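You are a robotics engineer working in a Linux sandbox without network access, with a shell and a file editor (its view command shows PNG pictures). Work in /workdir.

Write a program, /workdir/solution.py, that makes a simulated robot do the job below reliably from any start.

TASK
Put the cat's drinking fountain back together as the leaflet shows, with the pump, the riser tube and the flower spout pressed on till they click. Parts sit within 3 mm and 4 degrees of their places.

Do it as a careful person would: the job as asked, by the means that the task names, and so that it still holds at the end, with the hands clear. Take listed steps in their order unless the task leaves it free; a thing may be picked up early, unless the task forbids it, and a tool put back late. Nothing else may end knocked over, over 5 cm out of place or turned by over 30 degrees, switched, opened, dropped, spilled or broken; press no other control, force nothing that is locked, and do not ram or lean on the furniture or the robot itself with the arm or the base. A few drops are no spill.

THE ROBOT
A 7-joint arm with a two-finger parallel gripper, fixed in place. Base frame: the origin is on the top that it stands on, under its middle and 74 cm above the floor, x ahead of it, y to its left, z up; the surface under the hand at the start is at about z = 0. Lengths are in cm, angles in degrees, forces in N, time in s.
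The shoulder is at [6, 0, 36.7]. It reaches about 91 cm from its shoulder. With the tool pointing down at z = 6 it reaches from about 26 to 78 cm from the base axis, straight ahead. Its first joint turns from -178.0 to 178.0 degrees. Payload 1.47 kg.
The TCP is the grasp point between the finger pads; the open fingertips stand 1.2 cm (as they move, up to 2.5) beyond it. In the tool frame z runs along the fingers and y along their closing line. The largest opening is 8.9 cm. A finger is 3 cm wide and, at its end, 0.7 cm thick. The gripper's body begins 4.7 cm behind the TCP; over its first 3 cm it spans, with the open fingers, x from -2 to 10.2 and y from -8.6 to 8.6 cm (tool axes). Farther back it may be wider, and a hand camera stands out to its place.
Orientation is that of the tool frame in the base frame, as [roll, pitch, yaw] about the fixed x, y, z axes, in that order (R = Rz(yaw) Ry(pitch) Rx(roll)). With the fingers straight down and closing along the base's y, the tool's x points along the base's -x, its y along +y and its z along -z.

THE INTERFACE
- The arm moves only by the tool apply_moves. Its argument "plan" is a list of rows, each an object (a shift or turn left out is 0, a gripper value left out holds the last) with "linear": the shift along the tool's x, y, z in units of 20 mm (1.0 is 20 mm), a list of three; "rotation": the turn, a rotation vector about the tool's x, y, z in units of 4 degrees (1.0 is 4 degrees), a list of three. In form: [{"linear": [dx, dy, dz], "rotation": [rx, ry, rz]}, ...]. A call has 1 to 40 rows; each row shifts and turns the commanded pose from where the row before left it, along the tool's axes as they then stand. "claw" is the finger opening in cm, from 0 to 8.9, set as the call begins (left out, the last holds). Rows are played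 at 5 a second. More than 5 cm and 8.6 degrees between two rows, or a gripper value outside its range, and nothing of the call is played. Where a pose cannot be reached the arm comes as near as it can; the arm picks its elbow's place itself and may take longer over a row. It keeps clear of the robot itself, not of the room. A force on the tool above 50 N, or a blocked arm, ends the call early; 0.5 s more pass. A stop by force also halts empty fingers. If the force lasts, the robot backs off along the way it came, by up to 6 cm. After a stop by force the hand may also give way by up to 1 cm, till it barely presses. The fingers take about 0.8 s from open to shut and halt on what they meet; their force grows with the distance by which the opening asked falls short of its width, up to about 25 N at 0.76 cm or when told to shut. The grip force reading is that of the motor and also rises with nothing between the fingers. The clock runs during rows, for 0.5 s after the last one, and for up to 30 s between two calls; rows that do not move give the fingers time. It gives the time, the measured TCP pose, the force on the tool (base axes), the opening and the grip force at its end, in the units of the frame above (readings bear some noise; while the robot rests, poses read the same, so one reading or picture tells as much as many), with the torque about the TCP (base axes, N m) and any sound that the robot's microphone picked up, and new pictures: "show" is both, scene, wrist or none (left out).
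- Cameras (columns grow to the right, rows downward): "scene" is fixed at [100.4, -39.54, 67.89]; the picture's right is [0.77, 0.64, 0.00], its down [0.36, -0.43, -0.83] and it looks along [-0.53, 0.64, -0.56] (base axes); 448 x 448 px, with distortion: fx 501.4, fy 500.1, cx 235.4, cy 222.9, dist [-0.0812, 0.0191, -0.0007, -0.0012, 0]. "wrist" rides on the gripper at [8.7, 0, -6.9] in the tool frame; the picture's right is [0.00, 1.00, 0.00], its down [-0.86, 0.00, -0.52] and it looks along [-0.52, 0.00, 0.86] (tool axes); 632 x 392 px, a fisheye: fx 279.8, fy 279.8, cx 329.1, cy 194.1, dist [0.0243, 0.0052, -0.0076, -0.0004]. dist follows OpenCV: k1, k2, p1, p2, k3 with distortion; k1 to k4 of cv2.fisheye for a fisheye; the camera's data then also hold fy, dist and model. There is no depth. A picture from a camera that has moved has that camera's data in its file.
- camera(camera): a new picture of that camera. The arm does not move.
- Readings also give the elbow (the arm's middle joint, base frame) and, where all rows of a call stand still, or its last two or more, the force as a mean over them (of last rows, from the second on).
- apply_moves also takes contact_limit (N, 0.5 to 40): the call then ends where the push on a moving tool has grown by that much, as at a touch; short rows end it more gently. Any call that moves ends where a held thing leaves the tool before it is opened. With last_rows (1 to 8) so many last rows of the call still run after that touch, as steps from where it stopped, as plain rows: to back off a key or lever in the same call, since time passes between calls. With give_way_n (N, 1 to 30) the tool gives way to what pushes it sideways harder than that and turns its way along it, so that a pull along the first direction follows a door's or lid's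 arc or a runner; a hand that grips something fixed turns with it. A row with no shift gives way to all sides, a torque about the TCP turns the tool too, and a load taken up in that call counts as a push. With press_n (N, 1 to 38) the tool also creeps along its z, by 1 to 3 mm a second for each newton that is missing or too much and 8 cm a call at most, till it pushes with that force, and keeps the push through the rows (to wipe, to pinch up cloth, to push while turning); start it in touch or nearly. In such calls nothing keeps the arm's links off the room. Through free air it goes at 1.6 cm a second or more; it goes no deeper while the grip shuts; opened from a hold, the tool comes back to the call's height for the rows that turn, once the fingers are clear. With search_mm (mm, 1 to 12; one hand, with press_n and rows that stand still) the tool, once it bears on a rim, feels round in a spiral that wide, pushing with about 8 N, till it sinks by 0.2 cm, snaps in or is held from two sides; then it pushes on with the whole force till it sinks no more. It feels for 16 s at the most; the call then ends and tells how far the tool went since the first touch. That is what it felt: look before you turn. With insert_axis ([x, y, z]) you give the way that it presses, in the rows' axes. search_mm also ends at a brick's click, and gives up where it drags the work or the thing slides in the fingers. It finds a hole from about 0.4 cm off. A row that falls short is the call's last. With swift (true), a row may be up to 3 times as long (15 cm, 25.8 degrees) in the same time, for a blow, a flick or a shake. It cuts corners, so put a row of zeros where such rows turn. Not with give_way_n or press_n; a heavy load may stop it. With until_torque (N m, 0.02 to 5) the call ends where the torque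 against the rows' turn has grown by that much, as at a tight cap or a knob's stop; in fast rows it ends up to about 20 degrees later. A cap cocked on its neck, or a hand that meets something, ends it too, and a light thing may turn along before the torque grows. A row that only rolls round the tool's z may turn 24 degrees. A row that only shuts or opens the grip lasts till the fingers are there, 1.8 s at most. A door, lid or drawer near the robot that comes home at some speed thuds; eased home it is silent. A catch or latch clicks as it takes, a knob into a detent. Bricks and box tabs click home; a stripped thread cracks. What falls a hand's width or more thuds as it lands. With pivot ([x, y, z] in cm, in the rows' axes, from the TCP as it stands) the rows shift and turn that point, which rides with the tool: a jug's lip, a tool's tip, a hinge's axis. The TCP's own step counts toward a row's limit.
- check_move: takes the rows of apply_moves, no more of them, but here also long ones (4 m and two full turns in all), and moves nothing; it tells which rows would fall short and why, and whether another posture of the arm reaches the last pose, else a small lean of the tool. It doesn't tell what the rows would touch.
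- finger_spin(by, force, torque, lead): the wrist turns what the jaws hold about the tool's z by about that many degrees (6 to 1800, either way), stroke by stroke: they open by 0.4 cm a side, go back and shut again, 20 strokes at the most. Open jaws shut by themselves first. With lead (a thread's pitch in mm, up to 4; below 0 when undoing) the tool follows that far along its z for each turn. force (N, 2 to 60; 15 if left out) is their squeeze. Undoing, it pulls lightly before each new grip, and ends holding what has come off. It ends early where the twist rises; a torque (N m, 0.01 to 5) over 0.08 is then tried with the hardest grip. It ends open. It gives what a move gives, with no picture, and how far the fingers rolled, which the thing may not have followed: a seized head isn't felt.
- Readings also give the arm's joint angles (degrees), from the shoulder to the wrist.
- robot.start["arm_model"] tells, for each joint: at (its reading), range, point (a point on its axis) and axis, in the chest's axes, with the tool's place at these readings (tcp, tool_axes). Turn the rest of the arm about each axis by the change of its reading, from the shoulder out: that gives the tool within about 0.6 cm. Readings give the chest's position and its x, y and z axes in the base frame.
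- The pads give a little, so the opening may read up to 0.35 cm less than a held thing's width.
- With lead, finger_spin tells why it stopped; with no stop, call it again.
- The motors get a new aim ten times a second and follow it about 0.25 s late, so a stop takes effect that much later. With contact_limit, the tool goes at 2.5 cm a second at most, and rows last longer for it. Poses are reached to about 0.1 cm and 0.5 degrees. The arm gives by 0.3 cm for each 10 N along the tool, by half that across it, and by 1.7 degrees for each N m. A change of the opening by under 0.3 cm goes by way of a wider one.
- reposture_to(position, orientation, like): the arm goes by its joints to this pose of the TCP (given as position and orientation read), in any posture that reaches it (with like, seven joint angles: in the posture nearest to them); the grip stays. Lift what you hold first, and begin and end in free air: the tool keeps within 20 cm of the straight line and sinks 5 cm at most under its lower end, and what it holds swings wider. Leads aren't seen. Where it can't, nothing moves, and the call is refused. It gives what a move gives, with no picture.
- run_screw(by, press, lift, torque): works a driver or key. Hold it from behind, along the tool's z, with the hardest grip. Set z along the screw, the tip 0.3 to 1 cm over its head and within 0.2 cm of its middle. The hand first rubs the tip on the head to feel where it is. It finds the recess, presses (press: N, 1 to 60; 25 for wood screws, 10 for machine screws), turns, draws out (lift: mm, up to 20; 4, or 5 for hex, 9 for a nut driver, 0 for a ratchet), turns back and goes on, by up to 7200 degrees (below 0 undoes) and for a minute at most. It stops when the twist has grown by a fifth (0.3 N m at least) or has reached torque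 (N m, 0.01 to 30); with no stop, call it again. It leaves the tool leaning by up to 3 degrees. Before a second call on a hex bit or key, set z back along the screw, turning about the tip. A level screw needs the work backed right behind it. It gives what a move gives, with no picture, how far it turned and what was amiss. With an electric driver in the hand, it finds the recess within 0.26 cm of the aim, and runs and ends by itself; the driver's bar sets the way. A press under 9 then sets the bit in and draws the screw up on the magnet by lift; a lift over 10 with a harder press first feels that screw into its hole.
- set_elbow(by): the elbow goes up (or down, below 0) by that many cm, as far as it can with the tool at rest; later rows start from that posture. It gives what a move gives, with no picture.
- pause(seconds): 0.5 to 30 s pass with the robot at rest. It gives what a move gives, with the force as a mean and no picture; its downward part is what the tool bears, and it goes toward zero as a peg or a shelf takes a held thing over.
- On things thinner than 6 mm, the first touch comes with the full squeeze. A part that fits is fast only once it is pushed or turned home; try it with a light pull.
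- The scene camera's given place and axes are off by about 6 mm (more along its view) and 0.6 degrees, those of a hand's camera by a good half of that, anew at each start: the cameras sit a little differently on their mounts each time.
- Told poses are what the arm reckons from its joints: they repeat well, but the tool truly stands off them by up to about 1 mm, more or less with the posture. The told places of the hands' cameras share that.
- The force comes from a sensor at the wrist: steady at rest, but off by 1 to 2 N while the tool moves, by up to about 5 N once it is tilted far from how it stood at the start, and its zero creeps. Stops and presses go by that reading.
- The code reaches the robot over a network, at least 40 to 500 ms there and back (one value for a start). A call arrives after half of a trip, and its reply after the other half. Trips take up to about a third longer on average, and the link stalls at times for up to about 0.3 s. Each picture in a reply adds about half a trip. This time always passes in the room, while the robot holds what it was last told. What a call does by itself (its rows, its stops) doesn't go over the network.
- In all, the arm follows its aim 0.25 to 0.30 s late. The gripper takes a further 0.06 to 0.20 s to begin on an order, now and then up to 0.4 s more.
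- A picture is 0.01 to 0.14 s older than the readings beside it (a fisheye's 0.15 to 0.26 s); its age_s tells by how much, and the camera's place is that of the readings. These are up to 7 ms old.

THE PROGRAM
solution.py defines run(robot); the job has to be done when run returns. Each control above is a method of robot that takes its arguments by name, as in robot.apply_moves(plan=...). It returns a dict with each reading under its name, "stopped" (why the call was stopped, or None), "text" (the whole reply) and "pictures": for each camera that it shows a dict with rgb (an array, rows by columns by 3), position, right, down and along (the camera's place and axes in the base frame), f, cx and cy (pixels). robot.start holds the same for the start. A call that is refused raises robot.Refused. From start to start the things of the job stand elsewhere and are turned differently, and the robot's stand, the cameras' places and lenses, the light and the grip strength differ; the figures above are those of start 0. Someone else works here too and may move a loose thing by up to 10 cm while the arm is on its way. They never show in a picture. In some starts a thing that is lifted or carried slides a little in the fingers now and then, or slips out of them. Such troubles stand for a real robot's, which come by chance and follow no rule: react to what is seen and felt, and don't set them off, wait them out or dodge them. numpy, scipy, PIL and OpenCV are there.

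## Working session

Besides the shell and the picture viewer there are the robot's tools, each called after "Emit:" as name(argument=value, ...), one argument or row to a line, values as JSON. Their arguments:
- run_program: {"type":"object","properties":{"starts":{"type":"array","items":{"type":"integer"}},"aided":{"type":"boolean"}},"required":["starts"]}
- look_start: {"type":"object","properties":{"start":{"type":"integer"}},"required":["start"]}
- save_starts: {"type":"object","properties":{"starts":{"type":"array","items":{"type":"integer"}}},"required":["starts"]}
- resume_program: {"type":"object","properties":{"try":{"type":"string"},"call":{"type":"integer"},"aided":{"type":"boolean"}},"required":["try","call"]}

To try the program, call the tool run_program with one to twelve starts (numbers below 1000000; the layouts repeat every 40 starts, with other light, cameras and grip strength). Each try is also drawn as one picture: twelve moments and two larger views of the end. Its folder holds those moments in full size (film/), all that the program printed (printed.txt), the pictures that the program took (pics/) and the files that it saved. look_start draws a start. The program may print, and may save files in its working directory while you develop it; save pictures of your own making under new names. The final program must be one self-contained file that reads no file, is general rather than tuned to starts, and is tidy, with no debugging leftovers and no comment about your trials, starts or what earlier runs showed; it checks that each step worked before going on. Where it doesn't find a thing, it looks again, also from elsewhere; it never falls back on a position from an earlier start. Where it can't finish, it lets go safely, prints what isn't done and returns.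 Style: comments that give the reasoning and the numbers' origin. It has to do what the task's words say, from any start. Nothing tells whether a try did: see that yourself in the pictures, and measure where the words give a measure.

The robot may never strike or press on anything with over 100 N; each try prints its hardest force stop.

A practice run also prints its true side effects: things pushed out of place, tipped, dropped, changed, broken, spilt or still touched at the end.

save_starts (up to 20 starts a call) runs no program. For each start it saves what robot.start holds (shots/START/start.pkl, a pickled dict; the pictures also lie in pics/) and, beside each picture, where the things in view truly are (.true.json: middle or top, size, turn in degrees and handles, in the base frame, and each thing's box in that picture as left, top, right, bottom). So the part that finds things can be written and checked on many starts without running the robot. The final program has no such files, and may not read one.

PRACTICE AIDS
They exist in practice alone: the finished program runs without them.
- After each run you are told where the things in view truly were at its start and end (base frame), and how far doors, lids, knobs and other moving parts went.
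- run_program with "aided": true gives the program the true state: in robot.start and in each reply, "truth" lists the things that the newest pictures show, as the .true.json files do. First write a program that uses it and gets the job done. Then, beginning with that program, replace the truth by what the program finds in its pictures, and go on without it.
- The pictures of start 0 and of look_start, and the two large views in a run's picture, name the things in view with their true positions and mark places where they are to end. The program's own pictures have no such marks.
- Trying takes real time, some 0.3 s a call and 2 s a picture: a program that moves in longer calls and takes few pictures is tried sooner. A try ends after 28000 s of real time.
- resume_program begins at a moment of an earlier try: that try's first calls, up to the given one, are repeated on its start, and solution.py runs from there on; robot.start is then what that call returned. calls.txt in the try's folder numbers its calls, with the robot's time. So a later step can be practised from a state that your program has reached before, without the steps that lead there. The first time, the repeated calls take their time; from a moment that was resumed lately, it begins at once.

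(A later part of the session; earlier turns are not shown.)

```bash
cd /workdir; cat src/4_arm.py src/5_table.py
```

```text
# ---------------------------------------------------------------- the arm

SHOULDER = np.array([6.0, 0.0, 36.7])
UPPER_ARM, FOREARM = 29.77, 35.12        # from the arm model
WRIST_BACK, WRIST_ASIDE = 24.68, 7.6     # the wrist's middle, from the TCP
MOST_SPIN = 140                          # the last joint ends at 175; the rest is left for the elbow's swing


def azimuth(point):
    return bearing(point - SHOULDER)


def tool_axes(yaw, pitch=0.0):
    """Fingers down with the camera toward the yaw, then swung toward it about the closing line."""
    return turn(yaw * UP) @ np.diag([1.0, -1.0, -1.0]) @ turn([0, pitch, 0])


def tool_yaw(tool):
    return bearing(tool.R[:, 1]) + 90


def spin_of(tool):
    """The tool's yaw against the arm's direction, which the last joint has to make."""
    return wrap(tool_yaw(tool) - azimuth(tool.p))


def backed(tool, distance):
    return tool.shifted(-distance * tool.R[:, 2])


def wrist_of(tool):
    """The wrist's middle as seen from the shoulder, with the elbow up."""
    along, out = tool.R[:, 2], heading(azimuth(tool.p))
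    aside = out - along * (out @ along)
    return tool.p - WRIST_BACK * along - WRIST_ASIDE * aside / np.linalg.norm(aside) - SHOULDER


def in_reach(tool):
    return 14.5 < np.linalg.norm(wrist_of(tool)) < UPPER_ARM + FOREARM - 0.4 and abs(spin_of(tool)) <= MOST_SPIN


def route(start, end, height, dip=0.0):
    """Poses up to a height, round the arm's base and down. A dip cuts the arc toward the base."""
    def polar(tool):
        return np.array([azimuth(tool.p), apart(tool.p, SHOULDER), spin_of(tool)])

    first, last = polar(start), polar(end)
    leans = [turn(-tool_yaw(tool) * UP) @ tool.R for tool in (start, end)]
    swing = turn_of(leans[0].T @ leans[1])
    size = max(apart(start.p, end.p) / 2.5, abs(last[0] + last[2] - first[0] - first[2]) / 7.5,
               np.linalg.norm(swing) / 5, 1)
    poses = []
    for t in np.linspace(0, 1, int(np.ceil(size)) + 1):
        angle, radius, spin = first + t * (last - first)
        radius = max(radius - dip * np.sin(np.pi * t), min(first[1], last[1], 28))
        poses.append(Pose(at_height(SHOULDER + radius * heading(angle), height),
                          turn((angle + spin) * UP) @ leans[0] @ turn(t * swing)))
    return poses + [end]


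def between(start, poses, step, angle=8.0):
    """The poses with enough between them that no step is longer than asked."""
    filled = []
    for end in poses:
        shift, swing = end.p - start.p, turn_of(start.R.T @ end.R)
        count = int(np.ceil(max(np.linalg.norm(shift) / step, np.linalg.norm(swing) / angle) - 1e-6))
        filled += [Pose(start.p + shift * k / count, start.R @ turn(swing * k / count)) for k in range(1, count + 1)]
        start = end
    return filled


def rows_of(start, poses):
    steps = [a.inverse() @ b for a, b in zip([start] + poses, poses)]
    return [{"linear": (step.p / 2).tolist(), "rotation": (turn_of(step.R) / 4).tolist()} for step in steps]


class Retry(Exception):
    """A step did not work out and has to be done anew."""


class Arm:
    """Rows add to the commanded pose, which the robot does not tell; 'aim' keeps track of it."""

    def __init__(self, robot):
        self.robot = robot
        self.snaps = 0     # clicks heard
        self.clicks = 0    # the same, less the pops of something coming loose again
        self.held_gap = 0  # the opening at which the fingers took hold of something
        self._read(robot.start)
        self.aim = self.pose

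    def _listen(self, reply):
        heard = " ".join(row for row in reply["text"].split("\n") if row.startswith("heard"))
        self.snaps += heard.count("snap")
        self.clicks += heard.count("snap") - heard.count("pop")
        return reply

    def _read(self, reply):
        angles = Rotation.from_euler("xyz", reply["orientation"], degrees=True)
        self.pose = Pose(np.array(reply["position"], float), angles.as_matrix())
        self.gap, self.joints = reply["finger_gap"], reply["joint angles"]
        self.force = np.array(reply["contact_force"], float)
        self.stopped = self._listen(reply)["stopped"]

    def _came_to(self, goal):
        """The tool stands off its command by chance, up to 0.1 cm, so the command most likely
        lies between the goal and the tool. A larger miss means that the command has changed."""
        shift, swing = goal.p - self.pose.p, turn_of(self.pose.R.T @ goal.R)
        miss = max(np.linalg.norm(shift), np.linalg.norm(swing) / 4)
        share = 0.5 if miss < 0.25 and not self.stopped else 0.0
        self.aim = Pose(self.pose.p + share * shift, self.pose.R @ turn(share * swing))
        if self.gap < self.held_gap - 0.6:
            self.held_gap = 0
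            raise Retry("the part slipped out of the fingers")
        return miss < 0.7 and not self.stopped

    def follow(self, poses, step=3.0, **options):
        """Goes through the poses; tells whether it came to the last one."""
        # The arm lags by 0.3 s and a picture by 0.25 s, so each move ends with two still rows.
        rows = rows_of(self.aim, between(self.aim, poses, step) + 2 * poses[-1:])
        for first in range(0, len(rows), 40):
            self._read(self.robot.apply_moves(plan=rows[first:first + 40], **options))
            if self.stopped:
                break
        return self._came_to(poses[-1])

    def move(self, pose, step=3.0, **options):
        return self.follow([pose], step, **options)

    def creep(self, *poses):
        """A slow move that ends at a touch. The force reads up to 2 N wrong in motion, and up to
        5 N more as the tool tilts."""
        tilting = max(np.linalg.norm(pose.R[:, 2] - self.aim.R[:, 2]) for pose in poses)
        return self.follow(list(poses), 0.5, contact_limit=round(4 + 5 * min(tilting, 1), 1))

    def press(self, pose, force=4):
        """At 0.75 cm a second, the arm's lag adds only some 5 N to the force before it stops."""
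        return self.move(pose, 0.15, contact_limit=force)

    def feel_in(self):
        """The robot's own spiral search, for a part that sticks on a slope instead of sliding down it."""
        self._read(self.robot.apply_moves(plan=[{}] * 3, press_n=8, search_mm=3))
        self._read(self.robot.apply_moves(plan=[{"linear": [0, 0, -0.12]}]))   # what the arm gave by under 8 N
        self._came_to(self.pose)

    def can(self, poses):
        poses = poses[::-(len(poses) // 40 + 1)][::-1]
        return not poses or "would fall short" not in self.robot.check_move(plan=rows_of(self.aim, poses))["text"]

    def grip(self, opening, holds=True):
        self._read(self.robot.apply_moves(plan=[{}], claw=round(float(opening), 2)))
        self.held_gap = self.gap if holds and not opening else 0

    def raise_elbow(self):
        """Turns let the elbow swing aside, which uses up the last joint's range."""
        if abs(self.joints[2]) > 40:
            self._read(self.robot.set_elbow(by=30))
            self._came_to(self.aim)

    def reposture(self, tool):
        """Goes to a pose with the fingers down, in the posture that has the elbow straight up."""
        wrist = wrist_of(tool)
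        span = np.linalg.norm(wrist)

        def angle(a, b, opposite):
            return np.degrees(np.arccos(np.clip((a * a + b * b - opposite ** 2) / (2 * a * b), -1, 1)))

        # At zero, the upper arm leans 10.2 degrees forward and the forearm 12.7 back.
        shoulder = np.degrees(np.arccos(wrist[2] / span)) - angle(UPPER_ARM, span, FOREARM) - 10.2
        elbow = 202.9 - angle(UPPER_ARM, FOREARM, span)
        like = [azimuth(tool.p), shoulder, 0, elbow, 0, 180 - shoulder - elbow, -spin_of(tool)]
        angles = Rotation.from_matrix(tool.R).as_euler("xyz", degrees=True)
        try:
            self._read(self.robot.reposture_to(position=tool.p.tolist(), orientation=angles.tolist(),
                                               like=[float(joint) for joint in like]))
        except self.robot.Refused:
            return False
        return self._came_to(tool)

    def picture(self, camera="wrist"):
        return self._listen(self.robot.camera(camera=camera))["pictures"][camera]


# ---------------------------------------------------------------- the parts, and how to hold them

class Part(NamedTuple):
    rings: tuple           # its body, as rings round its axis: inner and outer radius, low and high end
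    width: float = 0.0     # between the fingers
    tip: float = 0.0       # how high on it the fingertips stand, clear of any disc below
    seat: tuple = ()       # its place in the basin's frame
    entry: float = 0.0     # how far above its seat it first meets what guides it
    clicks: bool = False
    depth: float = 0.0     # for a box, its size along the fingers' width

    @property
    def radius(self):
        return max(outer for _, outer, _, _ in self.rings)

    @property
    def height(self):
        return max(high for _, _, _, high in self.rings)

    @property
    def middle(self):
        return self.height / 2 * UP

    @property
    def disc(self):
        return self.radius > 5


# In the leaflet's order.
PARTS = {
    "pump": Part(((0, 2.6, 0, 2.95), (0, 0.45, 2.95, 3.9)), 3.4, 1.3, (0, 0, 0.6), 0.8, clicks=True, depth=4.0),
    "foam": Part(((0, 1.9, 0, 2.8),), 3.4, 1.4, (3.31, 0, 0.6), 3.0, depth=1.8),
    "tube": Part(((0, 1.05, 0, 0.3), (0, 0.8, 0.3, 6.2), (0, 0.57, 6.2, 7.0)), 1.56, 3.5, (0, 0, 3.6), 0.9, clicks=True),
    "carrier": Part(((0, 7.8, 0, 0.4), (7.4, 7.8, 0, 1.5), (0, 1.5, 0, 2.0)), 3.0, 0.65, (0, 0, 4.2), 6.4),
    "filter": Part(((0, 7.0, 0, 1.0), (0, 1.95, 0, 2.3)), 3.9, 1.25, (0, 0, 4.5), 6.1),
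    "lid": Part(((0, 8.6, 0, 1.4), (0, 1.4, 0, 2.7)), 2.75, 1.75, (0, 0, 6.7), 3.9),
    "flower": Part(((0, 0.95, 0, 2.7), (0, 2.3, 1.45, 1.75)), 4.5, 0.5, (0, 0, 9.8), 0.8, clicks=True),
}
SHAPES = {"basin": Part(((0, 8.5, 0, 0.6), (7.4, 8.5, 0, 7.2))), **PARTS}
OPEN_BY = 2.0      # how much wider than a part the fingers come down
LOOK_FROM = 9.0    # from how far back the hand first looks at a part that it is to take
BITE = 1.0         # how far the fingertips reach past the point that they grip


def box_points(x, y, z, step=2.0):
    """Points on the faces of a box with these ranges."""
    ticks = [np.linspace(low, high, int(np.ceil((high - low) / step)) + 1) for low, high in (x, y, z)]
    points = np.array(list(product(*ticks)))
    return points[((points == points.min(0)) | (points == points.max(0))).any(1)]


# Behind the fingers: the palm, the camera on its bracket, a box on the other side, and the wrist.
HAND = np.vstack([box_points((-2.5, 2.5), (-5.5, 5.5), (-9, -4.7)), box_points((2.5, 11.2), (-4, 4), (-10, -4.7)),
                  box_points((-5.4, -2.5), (-4, 4), (-12, -7), 3)]
                 + [ring(4.8, z, count=12)[0] for z in range(-26, -9, 3)])


@cache
def finger_points(gap):
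    return np.vstack([(block + np.roll(block, shift, 0)) / 2 for block in finger_blocks(gap) for shift in (0, 1, 4)])


def hand_points(gap):
    return np.vstack([HAND, finger_points(gap)])


@cache
def part_points(name):
    part = SHAPES[name]
    points = [ring(radius, z, count=int(3 * radius) + 8)[0]
              for _, outer, low, high in part.rings[bool(part.depth):]
              for radius in np.arange(outer, 0, -2) for z in np.linspace(low, high, int(high - low) + 2)]
    if part.depth:
        points.append(box_points((-part.depth / 2, part.depth / 2), (-part.width / 2, part.width / 2),
                                 part.rings[0][2:], 1))
    return np.vstack(points)


def resting(name, axes):
    """A part with these axes, with its middle over the origin and its lowest point on the table."""
    return Pose(-at_height(axes @ PARTS[name].middle, (part_points(name) @ axes[2]).min()), axes)


def stands(pose):
    """Whether a part is known to stand upright on the table."""
    return pose.tilt < 0.01 and abs(pose.p[2]) < 0.01


class Grasp(NamedTuple):
    tool: Pose             # in the part's frame
    width: float
    slack: float           # by how much the fingers may shut farther than the width
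    direct: bool           # whether the part can go into the basin when held like this
    stood: bool = True     # whether the part stood upright on the table
    rest: Pose = None      # how it is set down if it cannot go in


def square_grasps(name, pose):
    """Grasps with the part's axis between the pads. A leaning hand reaches farther out and in and
    can stand up a part that lies, but it cannot go into the basin."""
    part = PARTS[name]
    for yaw, pitch in product(range(0, 360, 90 if part.depth else 15), range(-180, 180, 10)):
        across = bool(part.depth and yaw % 180)
        width, direct = part.depth if across else part.width, stands(pose) and not across and pitch == 0
        tip = 0.9 if part.depth and not direct else part.tip
        axes = tool_axes(yaw, pitch)
        tool = Pose((tip + BITE) * UP - (fingertip(width) - BITE) * axes[:, 2], axes)
        if part.disc:
            tool = tool.shifted((tip - tool.of(finger_points(width))[:, 2].min()) * UP)
        yield Grasp(tool, width, 0.4, direct)


def rough_grasps(name, pose):
    """Grasps round a small part's middle however it lies, only good for getting it out of a corner."""
    part = PARTS[name]
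    for yaw, pitch, ahead in product(range(0, 360, 15), (0, -20, 20), (0, -1, 1)):
        axes = pose.R.T @ tool_axes(yaw, pitch)
        points = (part_points(name) - part.middle) @ axes
        sides = points[np.abs(points[:, 0] - ahead) < 1.7, 1]
        width = round(np.ptp(sides), 1)
        if width + OPEN_BY <= 8.9:
            place = [ahead, sides.min() + width / 2, BITE - fingertip(width)]
            yield Grasp(Pose(part.middle + axes @ place, axes), width, width - 1, False)


def landing(name, grasp, pose):
    """How a part that lay in this pose is set down: as upright as the hand's room above the table allows."""
    closing = grasp.tool.R[:, 1]
    if abs(closing[2]) < 0.01:
        # The hand swings by about 90 degrees at most, so what lies upside down goes onto its side first.
        for tilt in (0, 80, -80, 86, -86) if pose.tilt > 110 else (0,):
            rest = resting(name, turn(tilt * closing))
            tool = rest @ grasp.tool
            if tool.tilt > 113 and tool.of(HAND)[:, 2].min() > 0.7 and tool.of(finger_points(grasp.width))[:, 2].min() > 0.05:
                return rest
    return resting(name, pose.R)


# ---------------------------------------------------------------- room for the hand

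# The plate of the robot's own stand, which overhangs the table: its lowest and highest corner.
STAND = np.array([[-13.5, -12.3, 7.0], [14.2, 21.7, 10.2]])


def distance_outside(beyond):
    """The signed distance to a shape, from how far a point lies beyond it along each axis."""
    return np.linalg.norm(np.maximum(beyond, 0), axis=-1) + np.minimum(beyond.max(-1), 0)


def off_ring(points, inner, outer, low, high):
    radius = np.hypot(points[:, 0], points[:, 1])
    return distance_outside(np.column_stack([np.maximum(radius - outer, inner - radius if inner else -99),
                                             np.maximum(points[:, 2] - high, low - points[:, 2])]))


class Table:
    """Where the things stand and where bare wood was seen. Whatever is neither (the leaflet,
    a plant, the wall) is taken to be tall."""
    REACH = 110

    def __init__(self):
        self.things, self.plant = {}, None
        self.xy = np.moveaxis(np.indices((2 * self.REACH + 1,) * 2), 0, -1) - self.REACH
        self.bare = ((self.xy >= STAND[0, :2]) & (self.xy <= STAND[1, :2])).all(-1)
        self.room = np.zeros(self.bare.shape)

    def note(self, views):
        chart = Chart(views, (0, 0), self.REACH, 1.0)
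        self.bare |= chart.layer("wood", 0)[0] > 0.5
        if self.plant is None:
            self.plant = next(iter(chart.candidates(LOOKS["plant"])), None)
        for name, pose in self.things.items():
            self.bare |= np.linalg.norm(self.xy - pose.p[:2], axis=-1) < SHAPES[name].radius + 1
        # Thin strips are shadows and ground hidden behind the parts.
        tall = binary_opening(~self.bare, np.ones((5, 5)), border_value=1)
        self.room = distance_transform_edt(~tall) - distance_transform_edt(tall)

    def block(self, point):
        """Something unseen stands here."""
        self.room = np.minimum(self.room, np.linalg.norm(self.xy - point[:2], axis=-1) - 3)

    def room_at(self, points):
        cells = np.clip(np.round(points[..., :2]).astype(int) + self.REACH, 0, 2 * self.REACH)
        return self.room[cells[..., 0], cells[..., 1]]

    def clearance(self, poses, body, but=None):
        """The least distance from a body in these poses to anything but the table's top."""
        points = np.vstack([pose.of(body) for pose in poses])
        # The leaflet leans back by 0.5 cm for each cm of height, and the plant ends at 34 cm.
        gaps = [np.maximum(self.room_at(points) + 0.35 * points[:, 2], points[:, 2] - 34),
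                distance_outside(np.maximum(STAND[0] - points, points - STAND[1]))]
        if self.plant is not None:
            # Its crown overhangs the wood by far: 15 cm in radius, and its place is unsure by 1.5.
            gaps.append(off_ring(points - self.plant, 0, 16.5, 19, 34))
        for name, pose in self.things.items():
            if name != but:
                own = pose.inverse().of(points)
                gaps += [off_ring(own, *shape) for shape in SHAPES[name].rings]
        return float(np.min(gaps))

    def ways(self, start, end, body):
        """Routes on which the body keeps 2 cm from everything, or as much as at its ends, the lowest
        first. After them come those that pass closer."""
        wanted = min(2.0, self.clearance([start, end], body)) - 0.2
        chord = (1 - np.cos(np.radians(azimuth(end.p) - azimuth(start.p)) / 2)) * apart(end.p, SHOULDER)
        heights = [max(start.p[2], end.p[2]) + more for more in (0, 3, 6, 10, 15, 22)]
        if start.p[2] < end.p[2]:
            heights.insert(1, start.p[2])   # the way out from under something
        close = []
        for height, dip in product(heights, (chord, 0, chord + 12) if chord > 1 else (chord, 12)):
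            poses = between(start, route(start, end, height, dip), 3)
            gap = self.clearance([start] + poses, body)
            if gap >= wanted:
                yield poses
            elif gap > min(wanted, 0) - 0.3:
                close.append((gap, poses))
        yield from (poses for _, poses in sorted(close, key=lambda entry: -round(entry[0], 1)))

    def viewpoints(self, point, distance):
        """Up to four poses of the hand in which its camera sees a point from very different sides."""
        options, chosen = [], []
        for pitch, spin in product((0, 30, 60), range(-135, 136, 45)):
            axes = tool_axes(azimuth(point) + spin, pitch)
            sight = axes @ CAMERA_MOUNT.R[:, 2]
            tool = Pose(point - distance * sight - axes @ CAMERA_MOUNT.p, axes)
            if in_reach(tool) and self.clearance([tool], hand_points(8.9)) > 2:
                options.append((sight, tool))
        while options and len(chosen) < 4:
            # A leaning hand only pays where the upright one gives no new side.
            sight, tool = max(options, key=lambda option: option[1].tilt / 200 + min(
                [np.linalg.norm(option[0] - other) for other, _ in chosen], default=0))
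            chosen.append((sight, tool))
            options = [option for option in options if option[0] @ sight < 0.95]
        return [tool for _, tool in chosen]

    def grasps(self, name, pose, kind=square_grasps):
        """The grasps of a kind that the hand has room for, the best first."""
        found = []
        for grasp in kind(name, pose):
            tool, fingers = pose @ grasp.tool, finger_points(grasp.width + OPEN_BY)
            if abs(tool.R[2, 1]) > 0.45 or tool.tilt < 115 or not (in_reach(tool) and in_reach(backed(tool, LOOK_FROM))):
                continue
            # The fingers stay above the table, and above whatever else a fallen part lies on.
            lowest = tool.of(finger_points(grasp.width))[:, 2].min()
            lift = max(0.25 - lowest, 0)
            while not stands(pose) and lift < 1.5 and self.clearance([tool.shifted(lift * UP)], fingers, name) < 0.3:
                lift += 0.2
            if lowest + lift > tool.of((fingertip(grasp.width) - BITE) * UP)[2] - 0.3:
                continue
            tool = tool.shifted(lift * UP)
            grasp = grasp._replace(tool=pose.inverse() @ tool)
            approach = [backed(tool, back) for back in (0, 2, 4, 6, LOOK_FROM)]
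            gap = min(self.clearance(approach, np.vstack([HAND, fingers]), name), tool.of(HAND)[:, 2].min() - 0.5)
            if gap >= 0.3:
                crowding = 3 * max(2.5 - gap, 0) + 0.5 * max(5 - self.room_at(approach[-1].of(HAND)).min(), 0)
                awkward = (180 - tool.tilt) / 10 + 10 * abs(tool.R[2, 1]) + abs(spin_of(tool)) / 100
                rest = landing(name, grasp, pose)
                detour = 0 if grasp.direct else 8 + rest.tilt / 3
                found.append((crowding + awkward + detour, grasp._replace(stood=stands(pose), rest=rest)))
        return [grasp for _, grasp in sorted(found, key=lambda entry: entry[0])]

    def free_spots(self, name, near):
        """Places in easy reach with room all round for the part and the fingers, the nearest first.
        A part that may tip over gets room for its length."""
        spots = np.array([at_height(SHOULDER + radius * heading(angle), 0)
                          for radius in range(25, 66, 3) for angle in np.arange(-120, 120, 170 / radius)])
        room = np.minimum(self.room_at(spots) - 2, distance_outside(np.maximum(STAND[0] - spots, spots - STAND[1])[:, :2]))
        for other, pose in self.things.items():
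            room = np.minimum(room, np.linalg.norm((spots - pose.p)[:, :2], axis=1) - SHAPES[other].radius)
        if self.plant is not None:
            room = np.minimum(room, np.linalg.norm((spots - self.plant)[:, :2], axis=1) - 14)
        cramped = np.maximum(max(PARTS[name].radius + 2, 9) - room, 0)
        order = np.argsort(np.linalg.norm((spots - near)[:, :2], axis=1) + 12 * cramped)
        return [spots[k] for k in order if room[k] > PARTS[name].radius + 0.7]
```

```bash
cd /workdir; cat src/6_job.py
```

```text
# ---------------------------------------------------------------- the job

class Stuck(Exception):
    """The job cannot go on."""


class NoWay(Retry):
    """The arm cannot get there from its present posture."""


HIGH = 37    # the height at which the fingers pass over the plant and the leaflet
# Where a part that has met a rim is tried next: an even spiral, as dense as the fits' play of 0.07 cm asks.
SEARCH = [0.065 * np.sqrt(k) * heading(137.5 * k) for k in range(22)]


class Job:
    def __init__(self, robot):
        self.arm = Arm(robot)
        self.table = Table()
        self.things = self.table.things
        self.mount, self.wood = np.zeros(6), None
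        self.basin_known, self.done = False, []
        self.held, self.grasp, self.in_hand = None, None, None   # in_hand: its pose in the tool's frame
        self.spoilt = []                                         # tool poses of grasps that came to nothing

    # ---- moving

    @property
    def body(self):
        hand = hand_points(self.arm.gap)
        return np.vstack([hand, self.in_hand.of(part_points(self.held))]) if self.held else hand

    def way_to(self, tool, then=()):
        """A route round what is known to stand in the way that the arm can follow, or None."""
        ways = self.table.ways(self.arm.aim, tool, self.body)
        return next((poses for poses in islice(ways, 3) if self.arm.can(poses + between(tool, then, 4))), None)

    def go(self, poses):
        """Follows a route, slowly where it comes near something."""
        if poses is None:
            raise NoWay("the arm finds no way")
        body = self.body
        for near, stretch in groupby(poses, lambda pose: self.table.clearance([pose], body) < 1.5):
            if not (self.arm.creep(*stretch) if near else self.arm.follow(list(stretch))):
                raise Retry(f"the arm stopped on its way: {self.arm.stopped or 'out of reach'}")
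        self.arm.raise_elbow()

    def travel(self, tool):
        self.go(self.way_to(tool))

    def unwind(self, point, spin=0):
        """Goes up, and over a point into the posture that leaves all joints the most room."""
        arm = self.arm
        column = [Pose(at_height(arm.aim.p, z), arm.aim.R) for z in np.arange(arm.aim.p[2], HIGH, 3)]
        if self.basin_known and column and self.table.clearance(column, self.body) < 0:
            self.travel(Pose(at_height(point, max(arm.aim.p[2], 20)), tool_axes(azimuth(point) + spin_of(arm.aim))))
        arm.move(Pose(at_height(arm.aim.p, max(HIGH, arm.aim.p[2])), arm.aim.R))
        arm.reposture(Pose(at_height(point, HIGH), tool_axes(azimuth(point) + spin)))

    def lift_clear(self):
        """Lifts the held part off the table, or out of the basin and off the tube."""
        pose = self.arm.aim @ self.in_hand
        over_basin = self.basin_known and apart(pose.p, self.things["basin"].p) < 8.5 + PARTS[self.held].radius / 2
        rise = (12 if over_basin else 3) - pose.of(part_points(self.held))[:, 2].min()
        if rise > 0:
            self.arm.move(self.arm.aim.shifted(rise * UP), 1)

    def back_off(self):
        """Gets the hand clear after a step that failed."""
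        arm = self.arm
        if self.held and arm.held_gap:
            self.lift_clear()
        else:
            self.held = None
            if arm.gap < 1 or arm.held_gap:
                arm.grip(min(arm.gap + OPEN_BY, 8.9))
            arm.move(backed(arm.aim, 6), 1.5)

    # ---- looking

    def look(self):
        view = View(self.arm.picture(), self.arm.gap, self.mount, self.wood)
        self.wood = view.wood if self.wood is None else self.wood
        return view

    def look_from(self, tools):
        """Pictures from those of the poses that the arm gets to, in one sweep of the wrist."""
        views = []
        for tool in sorted(tools, key=spin_of, reverse=bool(spin_of(self.arm.aim) > 0)):
            with suppress(NoWay):
                self.travel(tool)
                views.append(self.look())
        return views

    def look_round(self, point, height):
        """Pictures all round a point; the camera looks inward past the fingers."""
        return self.look_from([Pose(at_height(point, height), tool_axes(azimuth(point) + spin))
                               for spin in (-135, -45, 45, 135)])

    def overviews(self, hints):
        """Looks round from high above one place after another: the hints, then all the arm's range."""
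        self.arm.grip(8.9)
        for count, hint in enumerate(hints + [SHOULDER + 45 * heading(angle) for angle in (0, 45, -45, 90, -90)]):
            point = at_height(SHOULDER + np.clip(apart(hint, SHOULDER), 32, 58) * heading(azimuth(hint)), 0)
            if count or not self.basin_known:
                self.unwind(self.things["basin"].p if self.basin_known else point, -135)
            views = self.look_round(point, HIGH)
            if len(views) > 1:
                yield point, views

    def places(self, name, views, middle, reach, count):
        """Where a thing may stand by its colours: in reach, and not where another one is."""
        chart = Chart(views, middle, reach, 0.4 if reach > 20 else 0.25)
        allowed = np.abs(np.linalg.norm(chart.xy - SHOULDER[:2], axis=-1) - 50) < 40
        for other, pose in self.things.items():
            if other != name:
                allowed &= np.linalg.norm(chart.xy - pose.p[:2], axis=-1) > SHAPES[other].radius
        return chart.candidates(LOOKS[name], allowed, count)

    def spot(self, name, views, middle, reach):
        """Notes a part that stands on the table within reach of a point; tells whether there is one."""
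        for point in self.places(name, views, middle, reach, 8):
            found = locate(views, name, point)
            if found.support > GOOD_FIT:
                self.things[name] = found.pose
                return True
        return False

    def spot_parts(self, views, middle):
        for name in sorted(PARTS, key=lambda name: -PARTS[name].radius):
            if name not in self.things:
                self.spot(name, views, middle, 70)

    def backdrop(self, name, point):
        """What a part is seen against: the wood, or the grey of the basin or a disc."""
        return "grey" if any(other != name and SHAPES[other].disc and apart(point, pose.p) < SHAPES[other].radius - 0.5
                             for other, pose in self.things.items()) else "wood"

    def traces(self, name, views, middle, reach, count):
        """The fits of a part, however it lies, at the places that show its colours; the best first."""
        chart = Chart(views, middle, reach, 0.25)
        allowed = self.table.room_at(chart.xy) > 0
        for other, pose in self.things.items():
            if not SHAPES[other].disc and not PARTS[name].disc:
                allowed &= np.linalg.norm(chart.xy - pose.p[:2], axis=-1) > SHAPES[other].radius + 0.3
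        look = [(colour, 0, 0, radius, share) for colour, radius, share in FALLEN_LOOKS[name]]
        fits = [locate_fallen(views, name, point, PARTS[name].height, self.backdrop(name, point))
                for point in chart.candidates(look, allowed, count, lifts=(1.3, 2.5, 3.7, 5, 7, 9))]
        return sorted(fits, key=lambda found: -found.support)

    def examine(self, name, point):
        """Looks closely from several sides at what may be a part; notes it and tells if it is one."""
        part = PARTS[name]
        self.arm.grip(8.9)
        views = self.look_from(self.table.viewpoints(point, 19 + part.radius))
        if not views:
            return False
        standing = locate(views, name, point)
        found = max(self.traces(name, views, point, 4 + part.radius, 2) + [standing],
                    key=lambda found: found.support + 0.08 * (found is standing))
        if found.support < 0.5:
            return False
        self.things[name] = found.pose
        if self.is_seated(name, found.pose):
            self.done.append(name)
        return True

    def find_part(self, name):
        """Finds a part that has fallen or gone, beginning below the hand."""
        for middle, views in self.overviews([self.arm.aim.p, self.things["basin"].p]):
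            self.spot_parts(views, middle)
            self.table.note(views)
            poses = [self.things.pop(name)] if name in self.things else []
            poses += [found.pose for found in self.traces(name, views, middle, 30, 4)[:2] if found.support > 0.3]
            if any(self.examine(name, pose.of(PARTS[name].middle)) for pose in poses):
                return
        raise Stuck(f"the {name} was not found")

    @property
    def stage(self):
        """The name of what there is to see of the basin by now."""
        return "basin with lid" if "lid" in self.done else "basin with tube" if "tube" in self.done else "basin"

    def seat_of(self, name, yaw=0.0):
        return self.things["basin"] @ upright(PARTS[name].seat, yaw, PARTS[name].seat[2])

    def is_seated(self, name, pose):
        off = self.seat_of(name).inverse() @ pose
        return np.linalg.norm(off.p) < 0.35 and off.tilt < 4

    def place_basin(self, pose):
        self.things["basin"] = pose
        self.things.update({name: self.seat_of(name) for name in self.done})

    def find_basin(self):
        """Finds the basin and the parts. The basin, seen from eight sides, also shows how the
        camera sits on its mount."""
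        for name in ["basin"] + self.done:
            self.things.pop(name, None)
        scene = View(self.arm.picture("scene"))
        hints = Chart([scene], (35, 0), 75, 0.5).candidates(LOOKS[self.stage], least=0.02)
        centred = (3, 3, 0, 0, 0, 0)
        for middle, high in self.overviews(hints):
            for point in self.places(self.stage, high, middle, 50, 3):
                for view in high:
                    view.set_mount(self.mount)
                found = fit(high, self.stage, upright(point), centred, (20, 14, 10, 7, 5, 5), mount_freedom=0.4)
                if found.support < GOOD_FIT:
                    continue
                self.mount = found.mount
                self.place_basin(found.pose)
                self.table.note(high + [scene])
                low = self.look_round(found.pose.p, 15 + 3 * ("tube" in self.done))
                if len(low) < 2:
                    raise NoWay("the hand cannot get over the basin")
                found = fit(high + low, self.stage, found.pose, centred, (10, 7, 5, 5), mount_freedom=0.4)
                found = fit(high + low, self.stage, locate(low, self.stage, found.pose.p).pose,
                            windows=(3, 2, 2, 2), mount_freedom=0.4)
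                self.mount = found.mount
                self.place_basin(found.pose)
                self.spot_parts(high, middle)
                self.table.note(high + low)
                self.basin_known = True
                return
        raise Stuck("the basin was not found")

    def check_part(self, name, view):
        """Brings a loose part's pose up to date from a near picture; tells how far it was off."""
        before = self.things[name]
        found = fit([view], name, before, windows=(7, 4, 3, 2), behind=self.backdrop(name, before.p))
        if not stands(before):
            # One picture tells little of a part that lies; the grip will show whether it is there.
            self.things[name] = found.pose if found.support > SURE_FIT else before
        else:
            self.things[name] = found.pose
            if found.support < SURE_FIT and not self.spot(name, [view], before.p, 14) and found.support < 0.5:
                del self.things[name]
                raise Retry(f"the {name} is no longer where it was")
            now = self.things[name]
            self.things[name] = upright(now.p, before.yaw + wrap(now.yaw - before.yaw, PERIODS[name][0]))
        return apart(self.things[name].p, before.p)

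    def check_basin(self, view):
        """Brings the basin's pose up to date. Past a held disc, only enough of it shows to tell
        that it is still there."""
        if self.held:
            view = view.without((self.arm.pose @ self.in_hand).of(1.05 * part_points(self.held)))
        found = fit([view], self.stage, self.things["basin"], (1, 1, 0, 0, 0, 1))
        self.basin_known = found.support > 0.35
        if not self.basin_known:
            raise Retry("the basin is no longer where it was")
        if not self.held or not PARTS[self.held].disc:
            self.place_basin(found.pose)

    def check_hold(self, behind):
        """Brings the held part's pose in the hand up to date, and gives the picture. A part slides
        straight down; only a disc is large enough to show more than that in one picture."""
        view, pose = self.look(), self.arm.pose @ self.in_hand
        freedom = (0.1, 0.1, 0.3, 1, 1, 1) if PARTS[self.held].disc else (0, 0, 0.3, 0, 0, 0)
        fits = [fit([view], self.held, pose.shifted(-slide * UP), freedom, behind=behind)
                for slide in (0, 0.3, 0.6, 0.9)]
        best = max(found.support for found in fits)
        if best > 0.25:
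            self.in_hand = self.arm.pose.inverse() @ next(found.pose for found in fits if found.support > best - 0.1)
        return view

    # ---- taking and setting down

    def choose_grasp(self, name):
        pose = self.things[name]
        for kind in [square_grasps] + [rough_grasps] * (not PARTS[name].disc):
            for grasp in self.table.grasps(name, pose, kind)[:25]:
                tool = pose @ grasp.tool
                if any(np.linalg.norm(tool.p - old.p) < 1.5 and np.linalg.norm(turn_of(tool.R.T @ old.R)) < 25
                       for old in self.spoilt):
                    continue
                if self.way_to(backed(tool, LOOK_FROM), then=[tool]) is not None:
                    return grasp
        self.spoilt.clear()
        raise NoWay(f"the hand finds no way to the {name}")

    def take(self, name):
        """Takes a part and lifts it."""
        part, arm = PARTS[name], self.arm
        grasp = self.grasp = self.choose_grasp(name)
        grip = grasp.tool
        if name == "foam" and grasp.direct:
            # The fingers are wider than the foam and must overhang away from the pump. Either
            # side of the foam may face the pump: take the one that spares the wrist a long turn.
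            if abs(spin_of(self.seat_of(name) @ grip)) > 90:
                flip = upright((0, 0), 180)
                self.things[name], grip = self.things[name] @ flip, flip @ grip
            grip = grip.shifted([0.65, 0, 0])
        arm.grip(grasp.width + OPEN_BY)
        self.travel(backed(self.things[name] @ grip, LOOK_FROM))
        for back in (LOOK_FROM, part.height - part.tip + 1.5, 0):
            tool = backed(self.things[name] @ grip, back)
            # Round a fallen part, the fingers may end on what it lies on.
            if back < LOOK_FROM and not arm.creep(tool) and (grasp.stood or np.linalg.norm(arm.pose.p - tool.p) > 0.8):
                self.spoilt.append(self.things.pop(name) @ grip)
                raise Retry(f"the hand met something on its way to the {name}")
            if self.check_part(name, self.look()) > (1.5 if back else 0.4):
                raise Retry(f"the {name} was moved")
        arm.grip(0)
        pose = self.things.pop(name)
        if not grasp.width - grasp.slack < arm.gap < grasp.width + 0.4:
            self.spoilt.append(pose @ grip)
            raise Retry(f"the fingers shut to {arm.gap} cm, which is not the {name}'s width")
        # The fingers have pushed the part into their middle and turned it square to them.
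        self.held, self.in_hand = name, grip.inverse()
        self.in_hand.p[::2] = arm.pose.inverse().of(pose.p)[::2]
        self.lift_clear()
        self.check_hold("wood")

    def release(self, by):
        self.arm.grip(min(self.arm.gap + by, 8.9))
        self.held = None

    def choose_spot(self):
        """A pose on the table for the held part from which it is better to take, and the way there."""
        name, hold = self.held, self.in_hand.inverse()
        rest, hand = self.grasp.rest, hand_points(self.arm.gap + OPEN_BY)
        for spot in self.table.free_spots(name, self.arm.aim.p)[:60]:
            for yaw in [tool_yaw(self.arm.aim)] + [azimuth(spot) + spin for spin in (0, -45, 45, -90, 90)]:
                pose = upright(spot, yaw - tool_yaw(rest @ hold)) @ rest
                tool = pose @ hold
                if not in_reach(tool) or self.table.clearance([backed(tool, back) for back in (0, 3, 6)], hand) < 1:
                    continue
                way = self.way_to(tool.shifted(2.5 * UP), then=[tool])
                if way is not None and any(grasp.direct or grasp.rest.tilt < pose.tilt - 30
                                           for grasp in self.table.grasps(name, pose)[:1]):
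                    return pose, way
        return None, None

    def set_down(self, pose):
        """Lowers the held part till it bears on something, and lets go."""
        arm = self.arm
        arm.press((pose @ self.in_hand.inverse()).shifted(-UP), 3)
        self.release(OPEN_BY)
        arm.move(backed(arm.aim, 6), 1.5)

    def set_aside(self):
        name, arm = self.held, self.arm
        pose, way = self.choose_spot()
        if pose is None:
            # Held like this it gets nowhere, so it goes back down to be taken in another way.
            pose = arm.aim @ self.in_hand
            pose = pose.shifted(-pose.of(part_points(name))[:, 2].min() * UP)
            self.spoilt.append(pose @ self.in_hand.inverse())
        else:
            self.go(way)
            self.check_hold("wood")
        self.set_down(pose)
        if self.grasp.stood and stands(pose):
            self.things[name] = pose
        else:
            self.examine(name, pose.of(PARTS[name].middle))

    # ---- putting in

    def push_home(self, seat):
        """Lowers the held part onto its seat. Where it meets a rim, it is lifted a little and
        tried beside, so that nothing is dragged or forced."""
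        name, arm = self.held, self.arm
        part, clicks, snaps = PARTS[name], arm.clicks, arm.snaps
        height, middle, offsets = part.entry + 0.3, np.zeros(3), iter(SEARCH)
        while (offset := next(offsets, None)) is not None:
            home = (seat @ self.in_hand.inverse()).shifted(middle + offset)
            arm.move(home.shifted(height * UP), 0.3)
            arm.press(home.shifted(-0.6 * UP))
            if name == "foam" and 0.2 < arm.pose.p[2] - home.p[2] < 0.9:
                arm.feel_in()
            if arm.clicks > clicks or (not part.clicks and arm.pose.p[2] - home.p[2] < 0.2):
                return
            self.check_hold("grey")
            short = (arm.pose @ self.in_hand).p[2] - seat.p[2]
            if short < 0.25:
                if part.clicks and arm.snaps == snaps:
                    arm.press(arm.aim.shifted(-0.6 * UP), 6)
                if arm.snaps > snaps or not part.clicks:
                    return
            if short < height - 0.7:
                # It has passed one rim and met the next, so the search begins anew from here.
                middle, offsets = middle + offset, iter(SEARCH[1:])
            height = max(short, 0.3) + 0.3
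            arm.move(Pose(at_height(arm.aim.p, home.p[2] + height), arm.aim.R), 0.3)
        raise Retry(f"the {name} does not go home")

    def put_in(self):
        name, arm = self.held, self.arm
        part = PARTS[name]
        yaws = [0] if name == "foam" else np.arange(0, 360, PERIODS[name][0])
        yaw = min(yaws, key=lambda yaw: abs(spin_of(self.seat_of(name, yaw) @ self.in_hand.inverse())))

        def over(height):
            return (self.seat_of(name, yaw) @ self.in_hand.inverse()).shifted(height * UP)

        clear = over(max(part.entry, 7.2 - part.seat[2]) + 2.5)
        # A disc would hide the basin, so the hand first looks from beside it.
        aside = 9 * clear.R[:, 1] * np.sign((arm.aim.p - clear.p) @ clear.R[:, 1])
        self.travel(clear.shifted(aside * part.disc))
        self.check_basin(self.check_hold("grey"))
        if part.disc:
            arm.move(clear)
        if not arm.creep(over(part.entry + 1.2)):
            raise Retry(f"the {name} met something above its place")
        self.check_hold("grey")
        self.push_home(self.seat_of(name, yaw))
        self.release(0.9)
        arm.move(backed(arm.aim, max(17 - arm.aim.p[2], 5)), 1.5)
        view = self.look()
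        found = fit([view], name, self.seat_of(name, yaw), (0.1, 0.1, 0.3, 2, 2, 3), behind="grey")
        # Grey on grey and partly hidden, a part in the basin may show only a third of its edges.
        if found.support < 0.2 or not self.is_seated(name, found.pose):
            raise Retry(f"the {name} is not seen in its place")
        self.done.append(name)
        self.place_basin(self.things["basin"])
        if name != "flower":
            self.check_basin(view)

    @property
    def loose(self):
        """Whether a joint is open that should have clicked: pressing one part on can lever another one off."""
        return self.arm.clicks < sum(PARTS[name].clicks for name in self.done)

    def click_home(self):
        """Pushes on the parts that click, as only a push on the part itself closes its joint."""
        arm, basin = self.arm, self.things["basin"].p
        # The part, the opening with which the fingers come down on it, its top, and what would be in their way.
        for name, gap, top, cover in (("pump", 2.4, 3.55, "carrier"), ("tube", 0, 10.6, "flower"), ("flower", 0, 12.5, "")):
            if self.loose and name in self.done and cover not in self.done:
                over = Pose(at_height(basin, 18), tool_axes(azimuth(basin)))
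                self.travel(over)
                arm.grip(gap, holds=False)
                if arm.creep(Pose(at_height(basin, top + fingertip(gap) + 0.6), over.R)):
                    arm.press(arm.aim.shifted(-1.2 * UP))
                arm.move(over, 1.5)
        if self.loose:
            name = self.done[-1]
            if not PARTS[name].disc:
                raise Stuck("a joint has come loose and does not click again")
            self.take(name)   # the loose one lies below the discs
            self.done.pop()

    # ---- the whole

    def step(self):
        """Does the next thing that the state of the job calls for."""
        name = next((name for name in PARTS if name not in self.done), None)
        if self.held:
            self.set_aside()
        elif not self.basin_known:
            self.find_basin()
        elif self.loose:
            self.click_home()
        elif name not in self.things:
            self.find_part(name)
        else:
            self.take(name)
            if self.grasp.direct:
                self.put_in()

    def work(self):
        steps, setback = Counter(), None
        while len(self.done) < len(PARTS) or self.loose:
            steps[len(self.done)] += 1
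            if steps[len(self.done)] > 20:
                raise Stuck(f"no progress; last, {setback}")
            try:
                if setback:
                    self.back_off()
                if isinstance(setback, NoWay) and self.basin_known:
                    with suppress(NoWay):
                        self.unwind(self.things["basin"].p)
                self.step()
                setback = None
            except Retry as trouble:
                print(trouble)
                setback = trouble
        self.arm.move(backed(self.arm.aim, 8), 1.5)

    def let_go(self):
        """Leaves nothing in the hand, and the hand clear."""
        for _ in range(3):
            with suppress(Retry, self.arm.robot.Refused):
                self.back_off()
                if self.held:
                    self.set_aside()
                return


def run(robot):
    job = Job(robot)
    try:
        job.work()
    except (Stuck, robot.Refused) as trouble:
        job.let_go()
        left = [name for name in PARTS if name not in job.done]
        print(f"Stopped: {trouble}. Not in place: {', '.join(left) or 'none'}." + " A joint is open." * job.loose)
```

```bash
cd /workdir; cat dev/tail.py dev/inject.py dev/lib.py dev/drops.py dev/t7.py dev/mk.sh build.sh ev lg; ls dev runs | head -150 | tr '\n' ' '
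```

```text
# ======== DEV TAIL
import pickle as _pk, traceback as _tb, builtins as _bi, time as _time
_NM={'basin':'basin','pump':'pump','block':'foam','tube':'tube','carrier':'carrier','filter':'filter','lid':'lid','spout':'flower','leaflet':'leaflet','fern':'fern'}
_L=open('log.txt','w',buffering=1); _S={'truth':{},'pic':0,'call':0,'job':None}
np.set_printoptions(precision=2,suppress=True,linewidth=250)
def _log(*a): _bi.print(*a,file=_L)
def print(*a): _log('PRINT',*a); _bi.print(*a)
class _Robot:
    def __init__(s,r): s.r=r; s.start=r.start; s.Refused=r.Refused
    def __getattr__(s,n):
        f=getattr(s.r,n)
        def g(**k):
            r=f(**k); _S['call']+=1
            if n=='camera':
                _S['pic']+=1; j=_S['job']
                if 'truth' in r: _S['truth']={_NM.get(t['name'].split()[-1],t['name']):t for t in r['truth']}
                _pk.dump(dict(r,room=j.table.room.astype(np.float16) if j.arm.gap>8.5 else None,plant=j.table.plant,gap=j.arm.gap,mount=j.mount,wood=j.wood,tool=(j.arm.pose.p,j.arm.pose.R),things={a:(b.p,b.R) for a,b in j.things.items()},held=j.held,in_hand=j.held and (j.in_hand.p,j.in_hand.R)),open('p%03d.pkl'%_S['pic'],'wb'))
                _log('  #%d pic %d'%(_S['call'],_S['pic']),k['camera'])
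            elif n=='check_move':
                if 'short' in r['text']: _log('  #%d check'%_S['call'],r['text'][:130].replace('\n',' | '))
            else:
                ex=[x[:110] for x in r['text'].split('\n') if x.split(':')[0] not in('t','position','orientation','contact_force','torque','finger_gap','grasp_force','joint angles','elbow','chest position','chest axes',"joints allow a turn about the tool's z of",'mean force','truth')]
                _log('  #%d'%_S['call'],n[:5],len(k.get('plan',[])),{a:b for a,b in k.items() if a not in('plan','like','position','orientation')} or '','t',r['t'],r['position'],'F',r['contact_force'],'T',r['torque'],'gap',r['finger_gap'],'J',[round(r['joint angles'][i]) for i in (2,6)],*ex)
            return r
        return g
_fit=fit; _depth=[0]
def _cmp(name,pose):
    name=name.split()[0]; t=_S['truth'].get(name)
    if not t: return ''
    c=pose.of([0,0,SHAPES[name].height/2])
    return 'err %s yaw %.1f tilt %.1f/%s'%(c-t['centre'],wrap(pose.yaw-t['yaw'],PERIODS[name][0]),pose.tilt,t['tilt'])
def fit(views,name,guess,*a,**k):
    f=_fit(views,name,guess,*a,**k)
    if not _depth[0]: _log('    fit',name.replace(' with ','+'),len(views),'sup %.2f'%f.support,'at',f.pose.p,'moved',f.pose.p-guess.p,turn_of(f.pose.R@guess.R.T),_cmp(name,f.pose))
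    return f
_lf=locate_fallen
def locate_fallen(*a,**k):
    _depth[0]+=1
    try: return _lf(*a,**k)
    finally: _depth[0]-=1
_locate=locate
def locate(views,name,point,*a,**k):
    _depth[0]+=1; f=_locate(views,name,point,*a,**k); _depth[0]-=1
    if not _depth[0]: _log('    locate',name,'sup %.2f'%f.support,'at',f.pose.p,'from',point,_cmp(name,f.pose))
    return f
def _wrap(n):
    f=getattr(Job,n)
    def g(s,*a,**k):
        _log('>',n,*[x for x in a if isinstance(x,str)]); r=f(s,*a,**k)
        if n=='find_basin': _log('    plant',s.table.plant,_S['truth'].get('fern',{}).get('centre'),'missing',[p for p in PARTS if p not in s.things],'mount',s.mount)
        if n=='choose_grasp': t=s.things[a[0]]@r.tool; _log('    grasp spin %.0f lean %.0f roll %.2f r %.1f rest %.0f'%(spin_of(t),180-t.tilt,t.R[2,1],apart(t.p,SHOULDER),r.rest.tilt),r.width,round(r.slack,1),r.direct)
        if n=='examine': _log('    examined',r,_cmp(a[0],s.things[a[0]]) if r else '')
        if n=='traces': _log('    traces',len(a[1]),*['| %.2f %s'%(f.support,_cmp(a[0],f.pose)) for f in r])
        return r
    setattr(Job,n,g)
for _n in list(vars(Job)):
    if callable(getattr(Job,_n)) and _n[0]!='_' and _n not in('look','travel','creep','seat_of','check_part','places','overviews','spot_parts','place_basin','check_hold','check_basin','go','way_to','backdrop','is_seated','step','work','look_from','lift_clear','look_round'): _wrap(_n)
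_ch=Job.check_hold
def _c(s,*a,**k):
    b=s.in_hand; n=s.held; _depth[0]+=1; sup=[]
    global _fit
    f0=_fit
    def f1(*a,**k): r=f0(*a,**k); sup.append(round(r.support,2)); return r
    _fit=f1
    try: return _ch(s,*a,**k)
    finally:
        _fit=f0; _depth[0]-=1
        if s.held: _log('    hold',n,sup,'moved',s.in_hand.p-b.p,turn_of(s.in_hand.R@b.R.T),_cmp(n,s.arm.pose@s.in_hand))
Job.check_hold=_c
_init=Job.__init__
def _i(s,r): _init(s,r); _S['job']=s
Job.__init__=_i
_run=run
def run(robot):
    t0=_time.time()
    try: _run(_Robot(robot))
    except Exception: _log(_tb.format_exc()); _bi.print(_tb.format_exc()[-400:])
    _log('END calls',_S['call'],'pics',_S['pic'],'real',round(_time.time()-t0))
# appended after the tail: drops parts on their way, as a slip would
_go=Job.go; _dropped=set(); _rng=[None]
def _g(s,poses):
    import inspect
    if _rng[0] is None: _rng[0]=np.random.default_rng(int(abs(s.arm.pose.p.sum())*100)+_SEED)
    if s.held and poses and s.held not in _dropped and inspect.stack()[2].function=='put_in':
        _dropped.add(s.held); rng=_rng[0]
        if rng.random()<_P.get(s.held,0):
            k=max(1,int(len(poses)*rng.uniform(*_FRAC))); arm=s.arm; arm.follow(poses[:k]); rest=poses[k:k+3] or [arm.aim]
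            hg=arm.held_gap; arm.held_gap=0; arm.follow(rest,claw=min(arm.gap+1.2,8.9)); arm.grip(0,holds=False)
            _log('DROP',s.held,arm.pose.p); raise Retry('injected slip of the '+s.held)
    return _go(s,poses)
Job.go=_g
import sys,glob,pickle,json,time
sys.path.insert(0,'/workdir/dev')
from mont import *
exec(''.join(open(f).read() for f in sorted(glob.glob('/workdir/src/*.py'))))
NM={'basin':'basin','pump':'pump','block':'foam','tube':'tube','carrier':'carrier','filter':'filter','lid':'lid','spout':'flower','leaflet':'leaflet','fern':'fern'}
def truths(ts): return {NM[t['name'].split()[-1]]:t for t in ts}
def start_truth(s):
    T={}
    for c in('scene','wrist'): T.update(truths(json.load(open(f'/workdir/shots/{s%40}/pics/000_{c}.true.json'))['things']))
    return T
def pk(f,gap=8.88,**k):
    r=pickle.load(open(f,'rb')); c=list(r['pictures'])[0]
    return View(r['pictures'][c],gap if c=='wrist' else None,**k)
np.set_printoptions(precision=2,suppress=True,linewidth=200)
def draw(v,name,pose,size=480,w=2):
    z=4; im=cv2.resize(v.rgb,None,fx=z,fy=z,interpolation=cv2.INTER_CUBIC); U=[]
    for e in edges_of(name,pose.inverse().of(v.camera.p)):
        P,sl,off,st=measure(v,pose,e,w); u=v.project(P); U.append(u)
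        for a,o,s in zip(u,off,st): cv2.circle(im,tuple(int(b) for b in (a+.5)*z),2,(0,255,0) if abs(o)<1 and s>2 else (255,0,0),-1)
    U=np.vstack(U)
    if not len(U): U=np.array([[0,0],[632,392.]])
    c=(U.min(0)+U.max(0))/2*z; h=int((U.max(0)-U.min(0)).max()*z/2+40)
    return cv2.resize(cv2.getRectSubPix(im,(2*h,2*h),(float(c[0]),float(c[1]))),(size,size),interpolation=cv2.INTER_AREA)
def tpose(t): return upright(t['centre'],t['yaw'],t['foot_top_z'][0])
OLD={v:k for k,v in NM.items()}
exec(open('/workdir/dev/lib.py').read())
def drops(run='016'):
    for d in sorted(glob.glob(f'/workdir/runs/{run}_*'),key=lambda d:int(d.split('start')[1])):
        for l in open(d+'/log.txt'):
            if l.startswith('DROP'):
                name=l.split()[1]; i=int(l.split()[-1]); R=[pickle.load(open(f'{d}/p{k:03d}.pkl','rb')) for k in range(i,i+4)]
                T={}
                for r in R: T.update(truths(r['truth']))
                yield d.split('start')[1],name,[View(r['pictures']['wrist'],r['gap'],r['mount'],r['wood']) for r in R],T.get(name),{k:Pose(*v) for k,v in R[0]['things'].items()},Pose(*R[0]['tool']).p
if __name__=='__main__':
    ims=[];L=[]
    for s,name,V,t,things,p in drops():
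        if not t or name=='filter' or (t['tilt']<3 and t['foot_top_z'][0]<.1): continue
        v=min(V,key=lambda v:np.linalg.norm(v.project(np.array(t['centre']))-[329,130])); u=v.project(np.array(t['centre']))
        ims.append(cv2.resize(cv2.getRectSubPix(v.rgb,(70,70),(float(u[0]),float(u[1]))),(210,210),interpolation=cv2.INTER_CUBIC)); L.append(f"{s} {name} {t['tilt']}")
    mont(ims,8,'/tmp/m.png',L)
exec(open('/workdir/dev/drops.py').read().split('if __name__')[0])
from multiprocessing import Pool
D=[d for d in drops() if d[3] and (len(sys.argv)<2 or d[1] in sys.argv[1:])]
def one(k):
    s,name,V,t,things,p=D[k]; t0=time.time()
    ch=Chart(V,p,25,0.25); allowed=np.ones(ch.xy.shape[:2],bool)
    for o,q in things.items():
        if o not in(name,'basin'): allowed&=np.linalg.norm(ch.xy-q.p[:2],axis=-1)>3
    C=ch.candidates([(c,0,0,r,sh) for c,r,sh in FALLEN_LOOKS[name]],allowed,4,lifts=(1.3,2.5,3.7,5,7,9))
    F=[locate_fallen(V,name,c,PARTS[name].height,'basin' if apart(c,things['basin'].p)<8 else 'wood') for c in C]
    if not F: return f'{s} {name} none'
    b=int(np.argmax([f.support for f in F])); f=F[b]; e=f.pose.of(PARTS[name].height/2*UP)-t['centre']
    return f"{s} {name} in={apart(t['centre'],things['basin'].p)<8:d} cand {[round(float(np.linalg.norm(c-t['centre'])),1) for c in C]} sup {[round(f.support,2) for f in F]} err {np.linalg.norm(e):.2f} tilt {f.pose.tilt:.0f}/{t['tilt']} {time.time()-t0:.0f}s"
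with Pool(2) as P: print('\n'.join(sorted(P.map(one,range(len(D))),key=lambda l:l.split()[1])))
#!/bin/sh
# mk.sh SEED 'dict of chances' 'frac range'
cd /workdir; ./build.sh; echo "_SEED=$1; _P=$2; _FRAC=${3:-(0.1,0.8)}" >> solution.py; cat dev/inject.py >> solution.py
#!/bin/sh
cd /workdir; cat src/*.py > solution.py; [ "$1" = final ] || cat dev/tail.py >> solution.py; python3 -m py_compile solution.py && wc -l solution.py; rm -rf __pycache__
#!/bin/bash
# ev RUN START [lines] : the recovery events of a run
grep -E "^DROP|^PRINT|traces [0-9]|examined|grasp spin|^> (set_aside|click_home|put_in|unwind)|Error|pop|thud" /workdir/runs/$1_start$2/log.txt | sed -E 's/^ +#([0-9]+).*heard: ([a-z, ]*(pop|thud)).*/#\1 \2/; s/  */ /g; s/\[ /[/g; s/ \]/]/g; s/ yaw [-0-9.]+//g; s/\.[0-9]\//\//g' | awk '/^> /{printf "%s ", $2; next} {print}' | head -${3:-40} | cut -c1-230
#!/bin/bash
# lg RUN START from-regex [lines] [occurrence]
f=$(ls -d /workdir/runs/$1_start$2)/log.txt
n=$(grep -n -E "$3" $f | sed -n "${5:-1}p" | cut -d: -f1)
tail -n +${n:-1} $f | sed 's/stopped in row \([0-9]*\): the force on the tool changed.*/STOP\1/; s/contact_limit/cl/; s/ J \[[^]]*\]//; s/  */ /g; s/\[ /[/g; s/ \]/]/g' | awk '/ pic [0-9]+ wrist/{p=" p"$3; next} {print $0 p; p=""}' | head -${4:-30} | cut -c1-220
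dev: base.py col.py d1.py d2.py d3.py d4.py drops.py f1.py geo.pkl inject.py ins.py lib.py m1.py meas.py mk.sh mont.py mounts.pkl sub.py t1.py t2.py t3.py t4.py t5.py t6.py t7.py tail.py vis0.py  runs: 002_start1 004_start0 005_start10 006_start10 007_start10 008_start0 008_start1 008_start11 008_start12 008_start2 008_start3 008_start4 008_start5 008_start6 008_start7 008_start8 008_start9 009_start10 010_start10 011_start10 012_start0 012_start1 012_start13 012_start15 012_start22 012_start3 012_start30 012_start33 012_start37 012_start38 012_start8 012_start9 013_start13 014_start0 014_start1 014_start13 014_start15 014_start22 014_start3 014_start30 014_start33 014_start37 014_start38 014_start8 014_start9 015_start0 015_start1 015_start3 016_start10 016_start11 016_start12 016_start2 016_start4 016_start5 016_start6 016_start7 017_start14 017_start16 017_start17 017_start18 017_start19 017_start20 017_start21 017_start23 017_start24 017_start25 017_start26 017_start27 018_start20 019_start20 020_start20 021_start20 022_start20 023_start20 024_start20 025_start21 025_start24 
```

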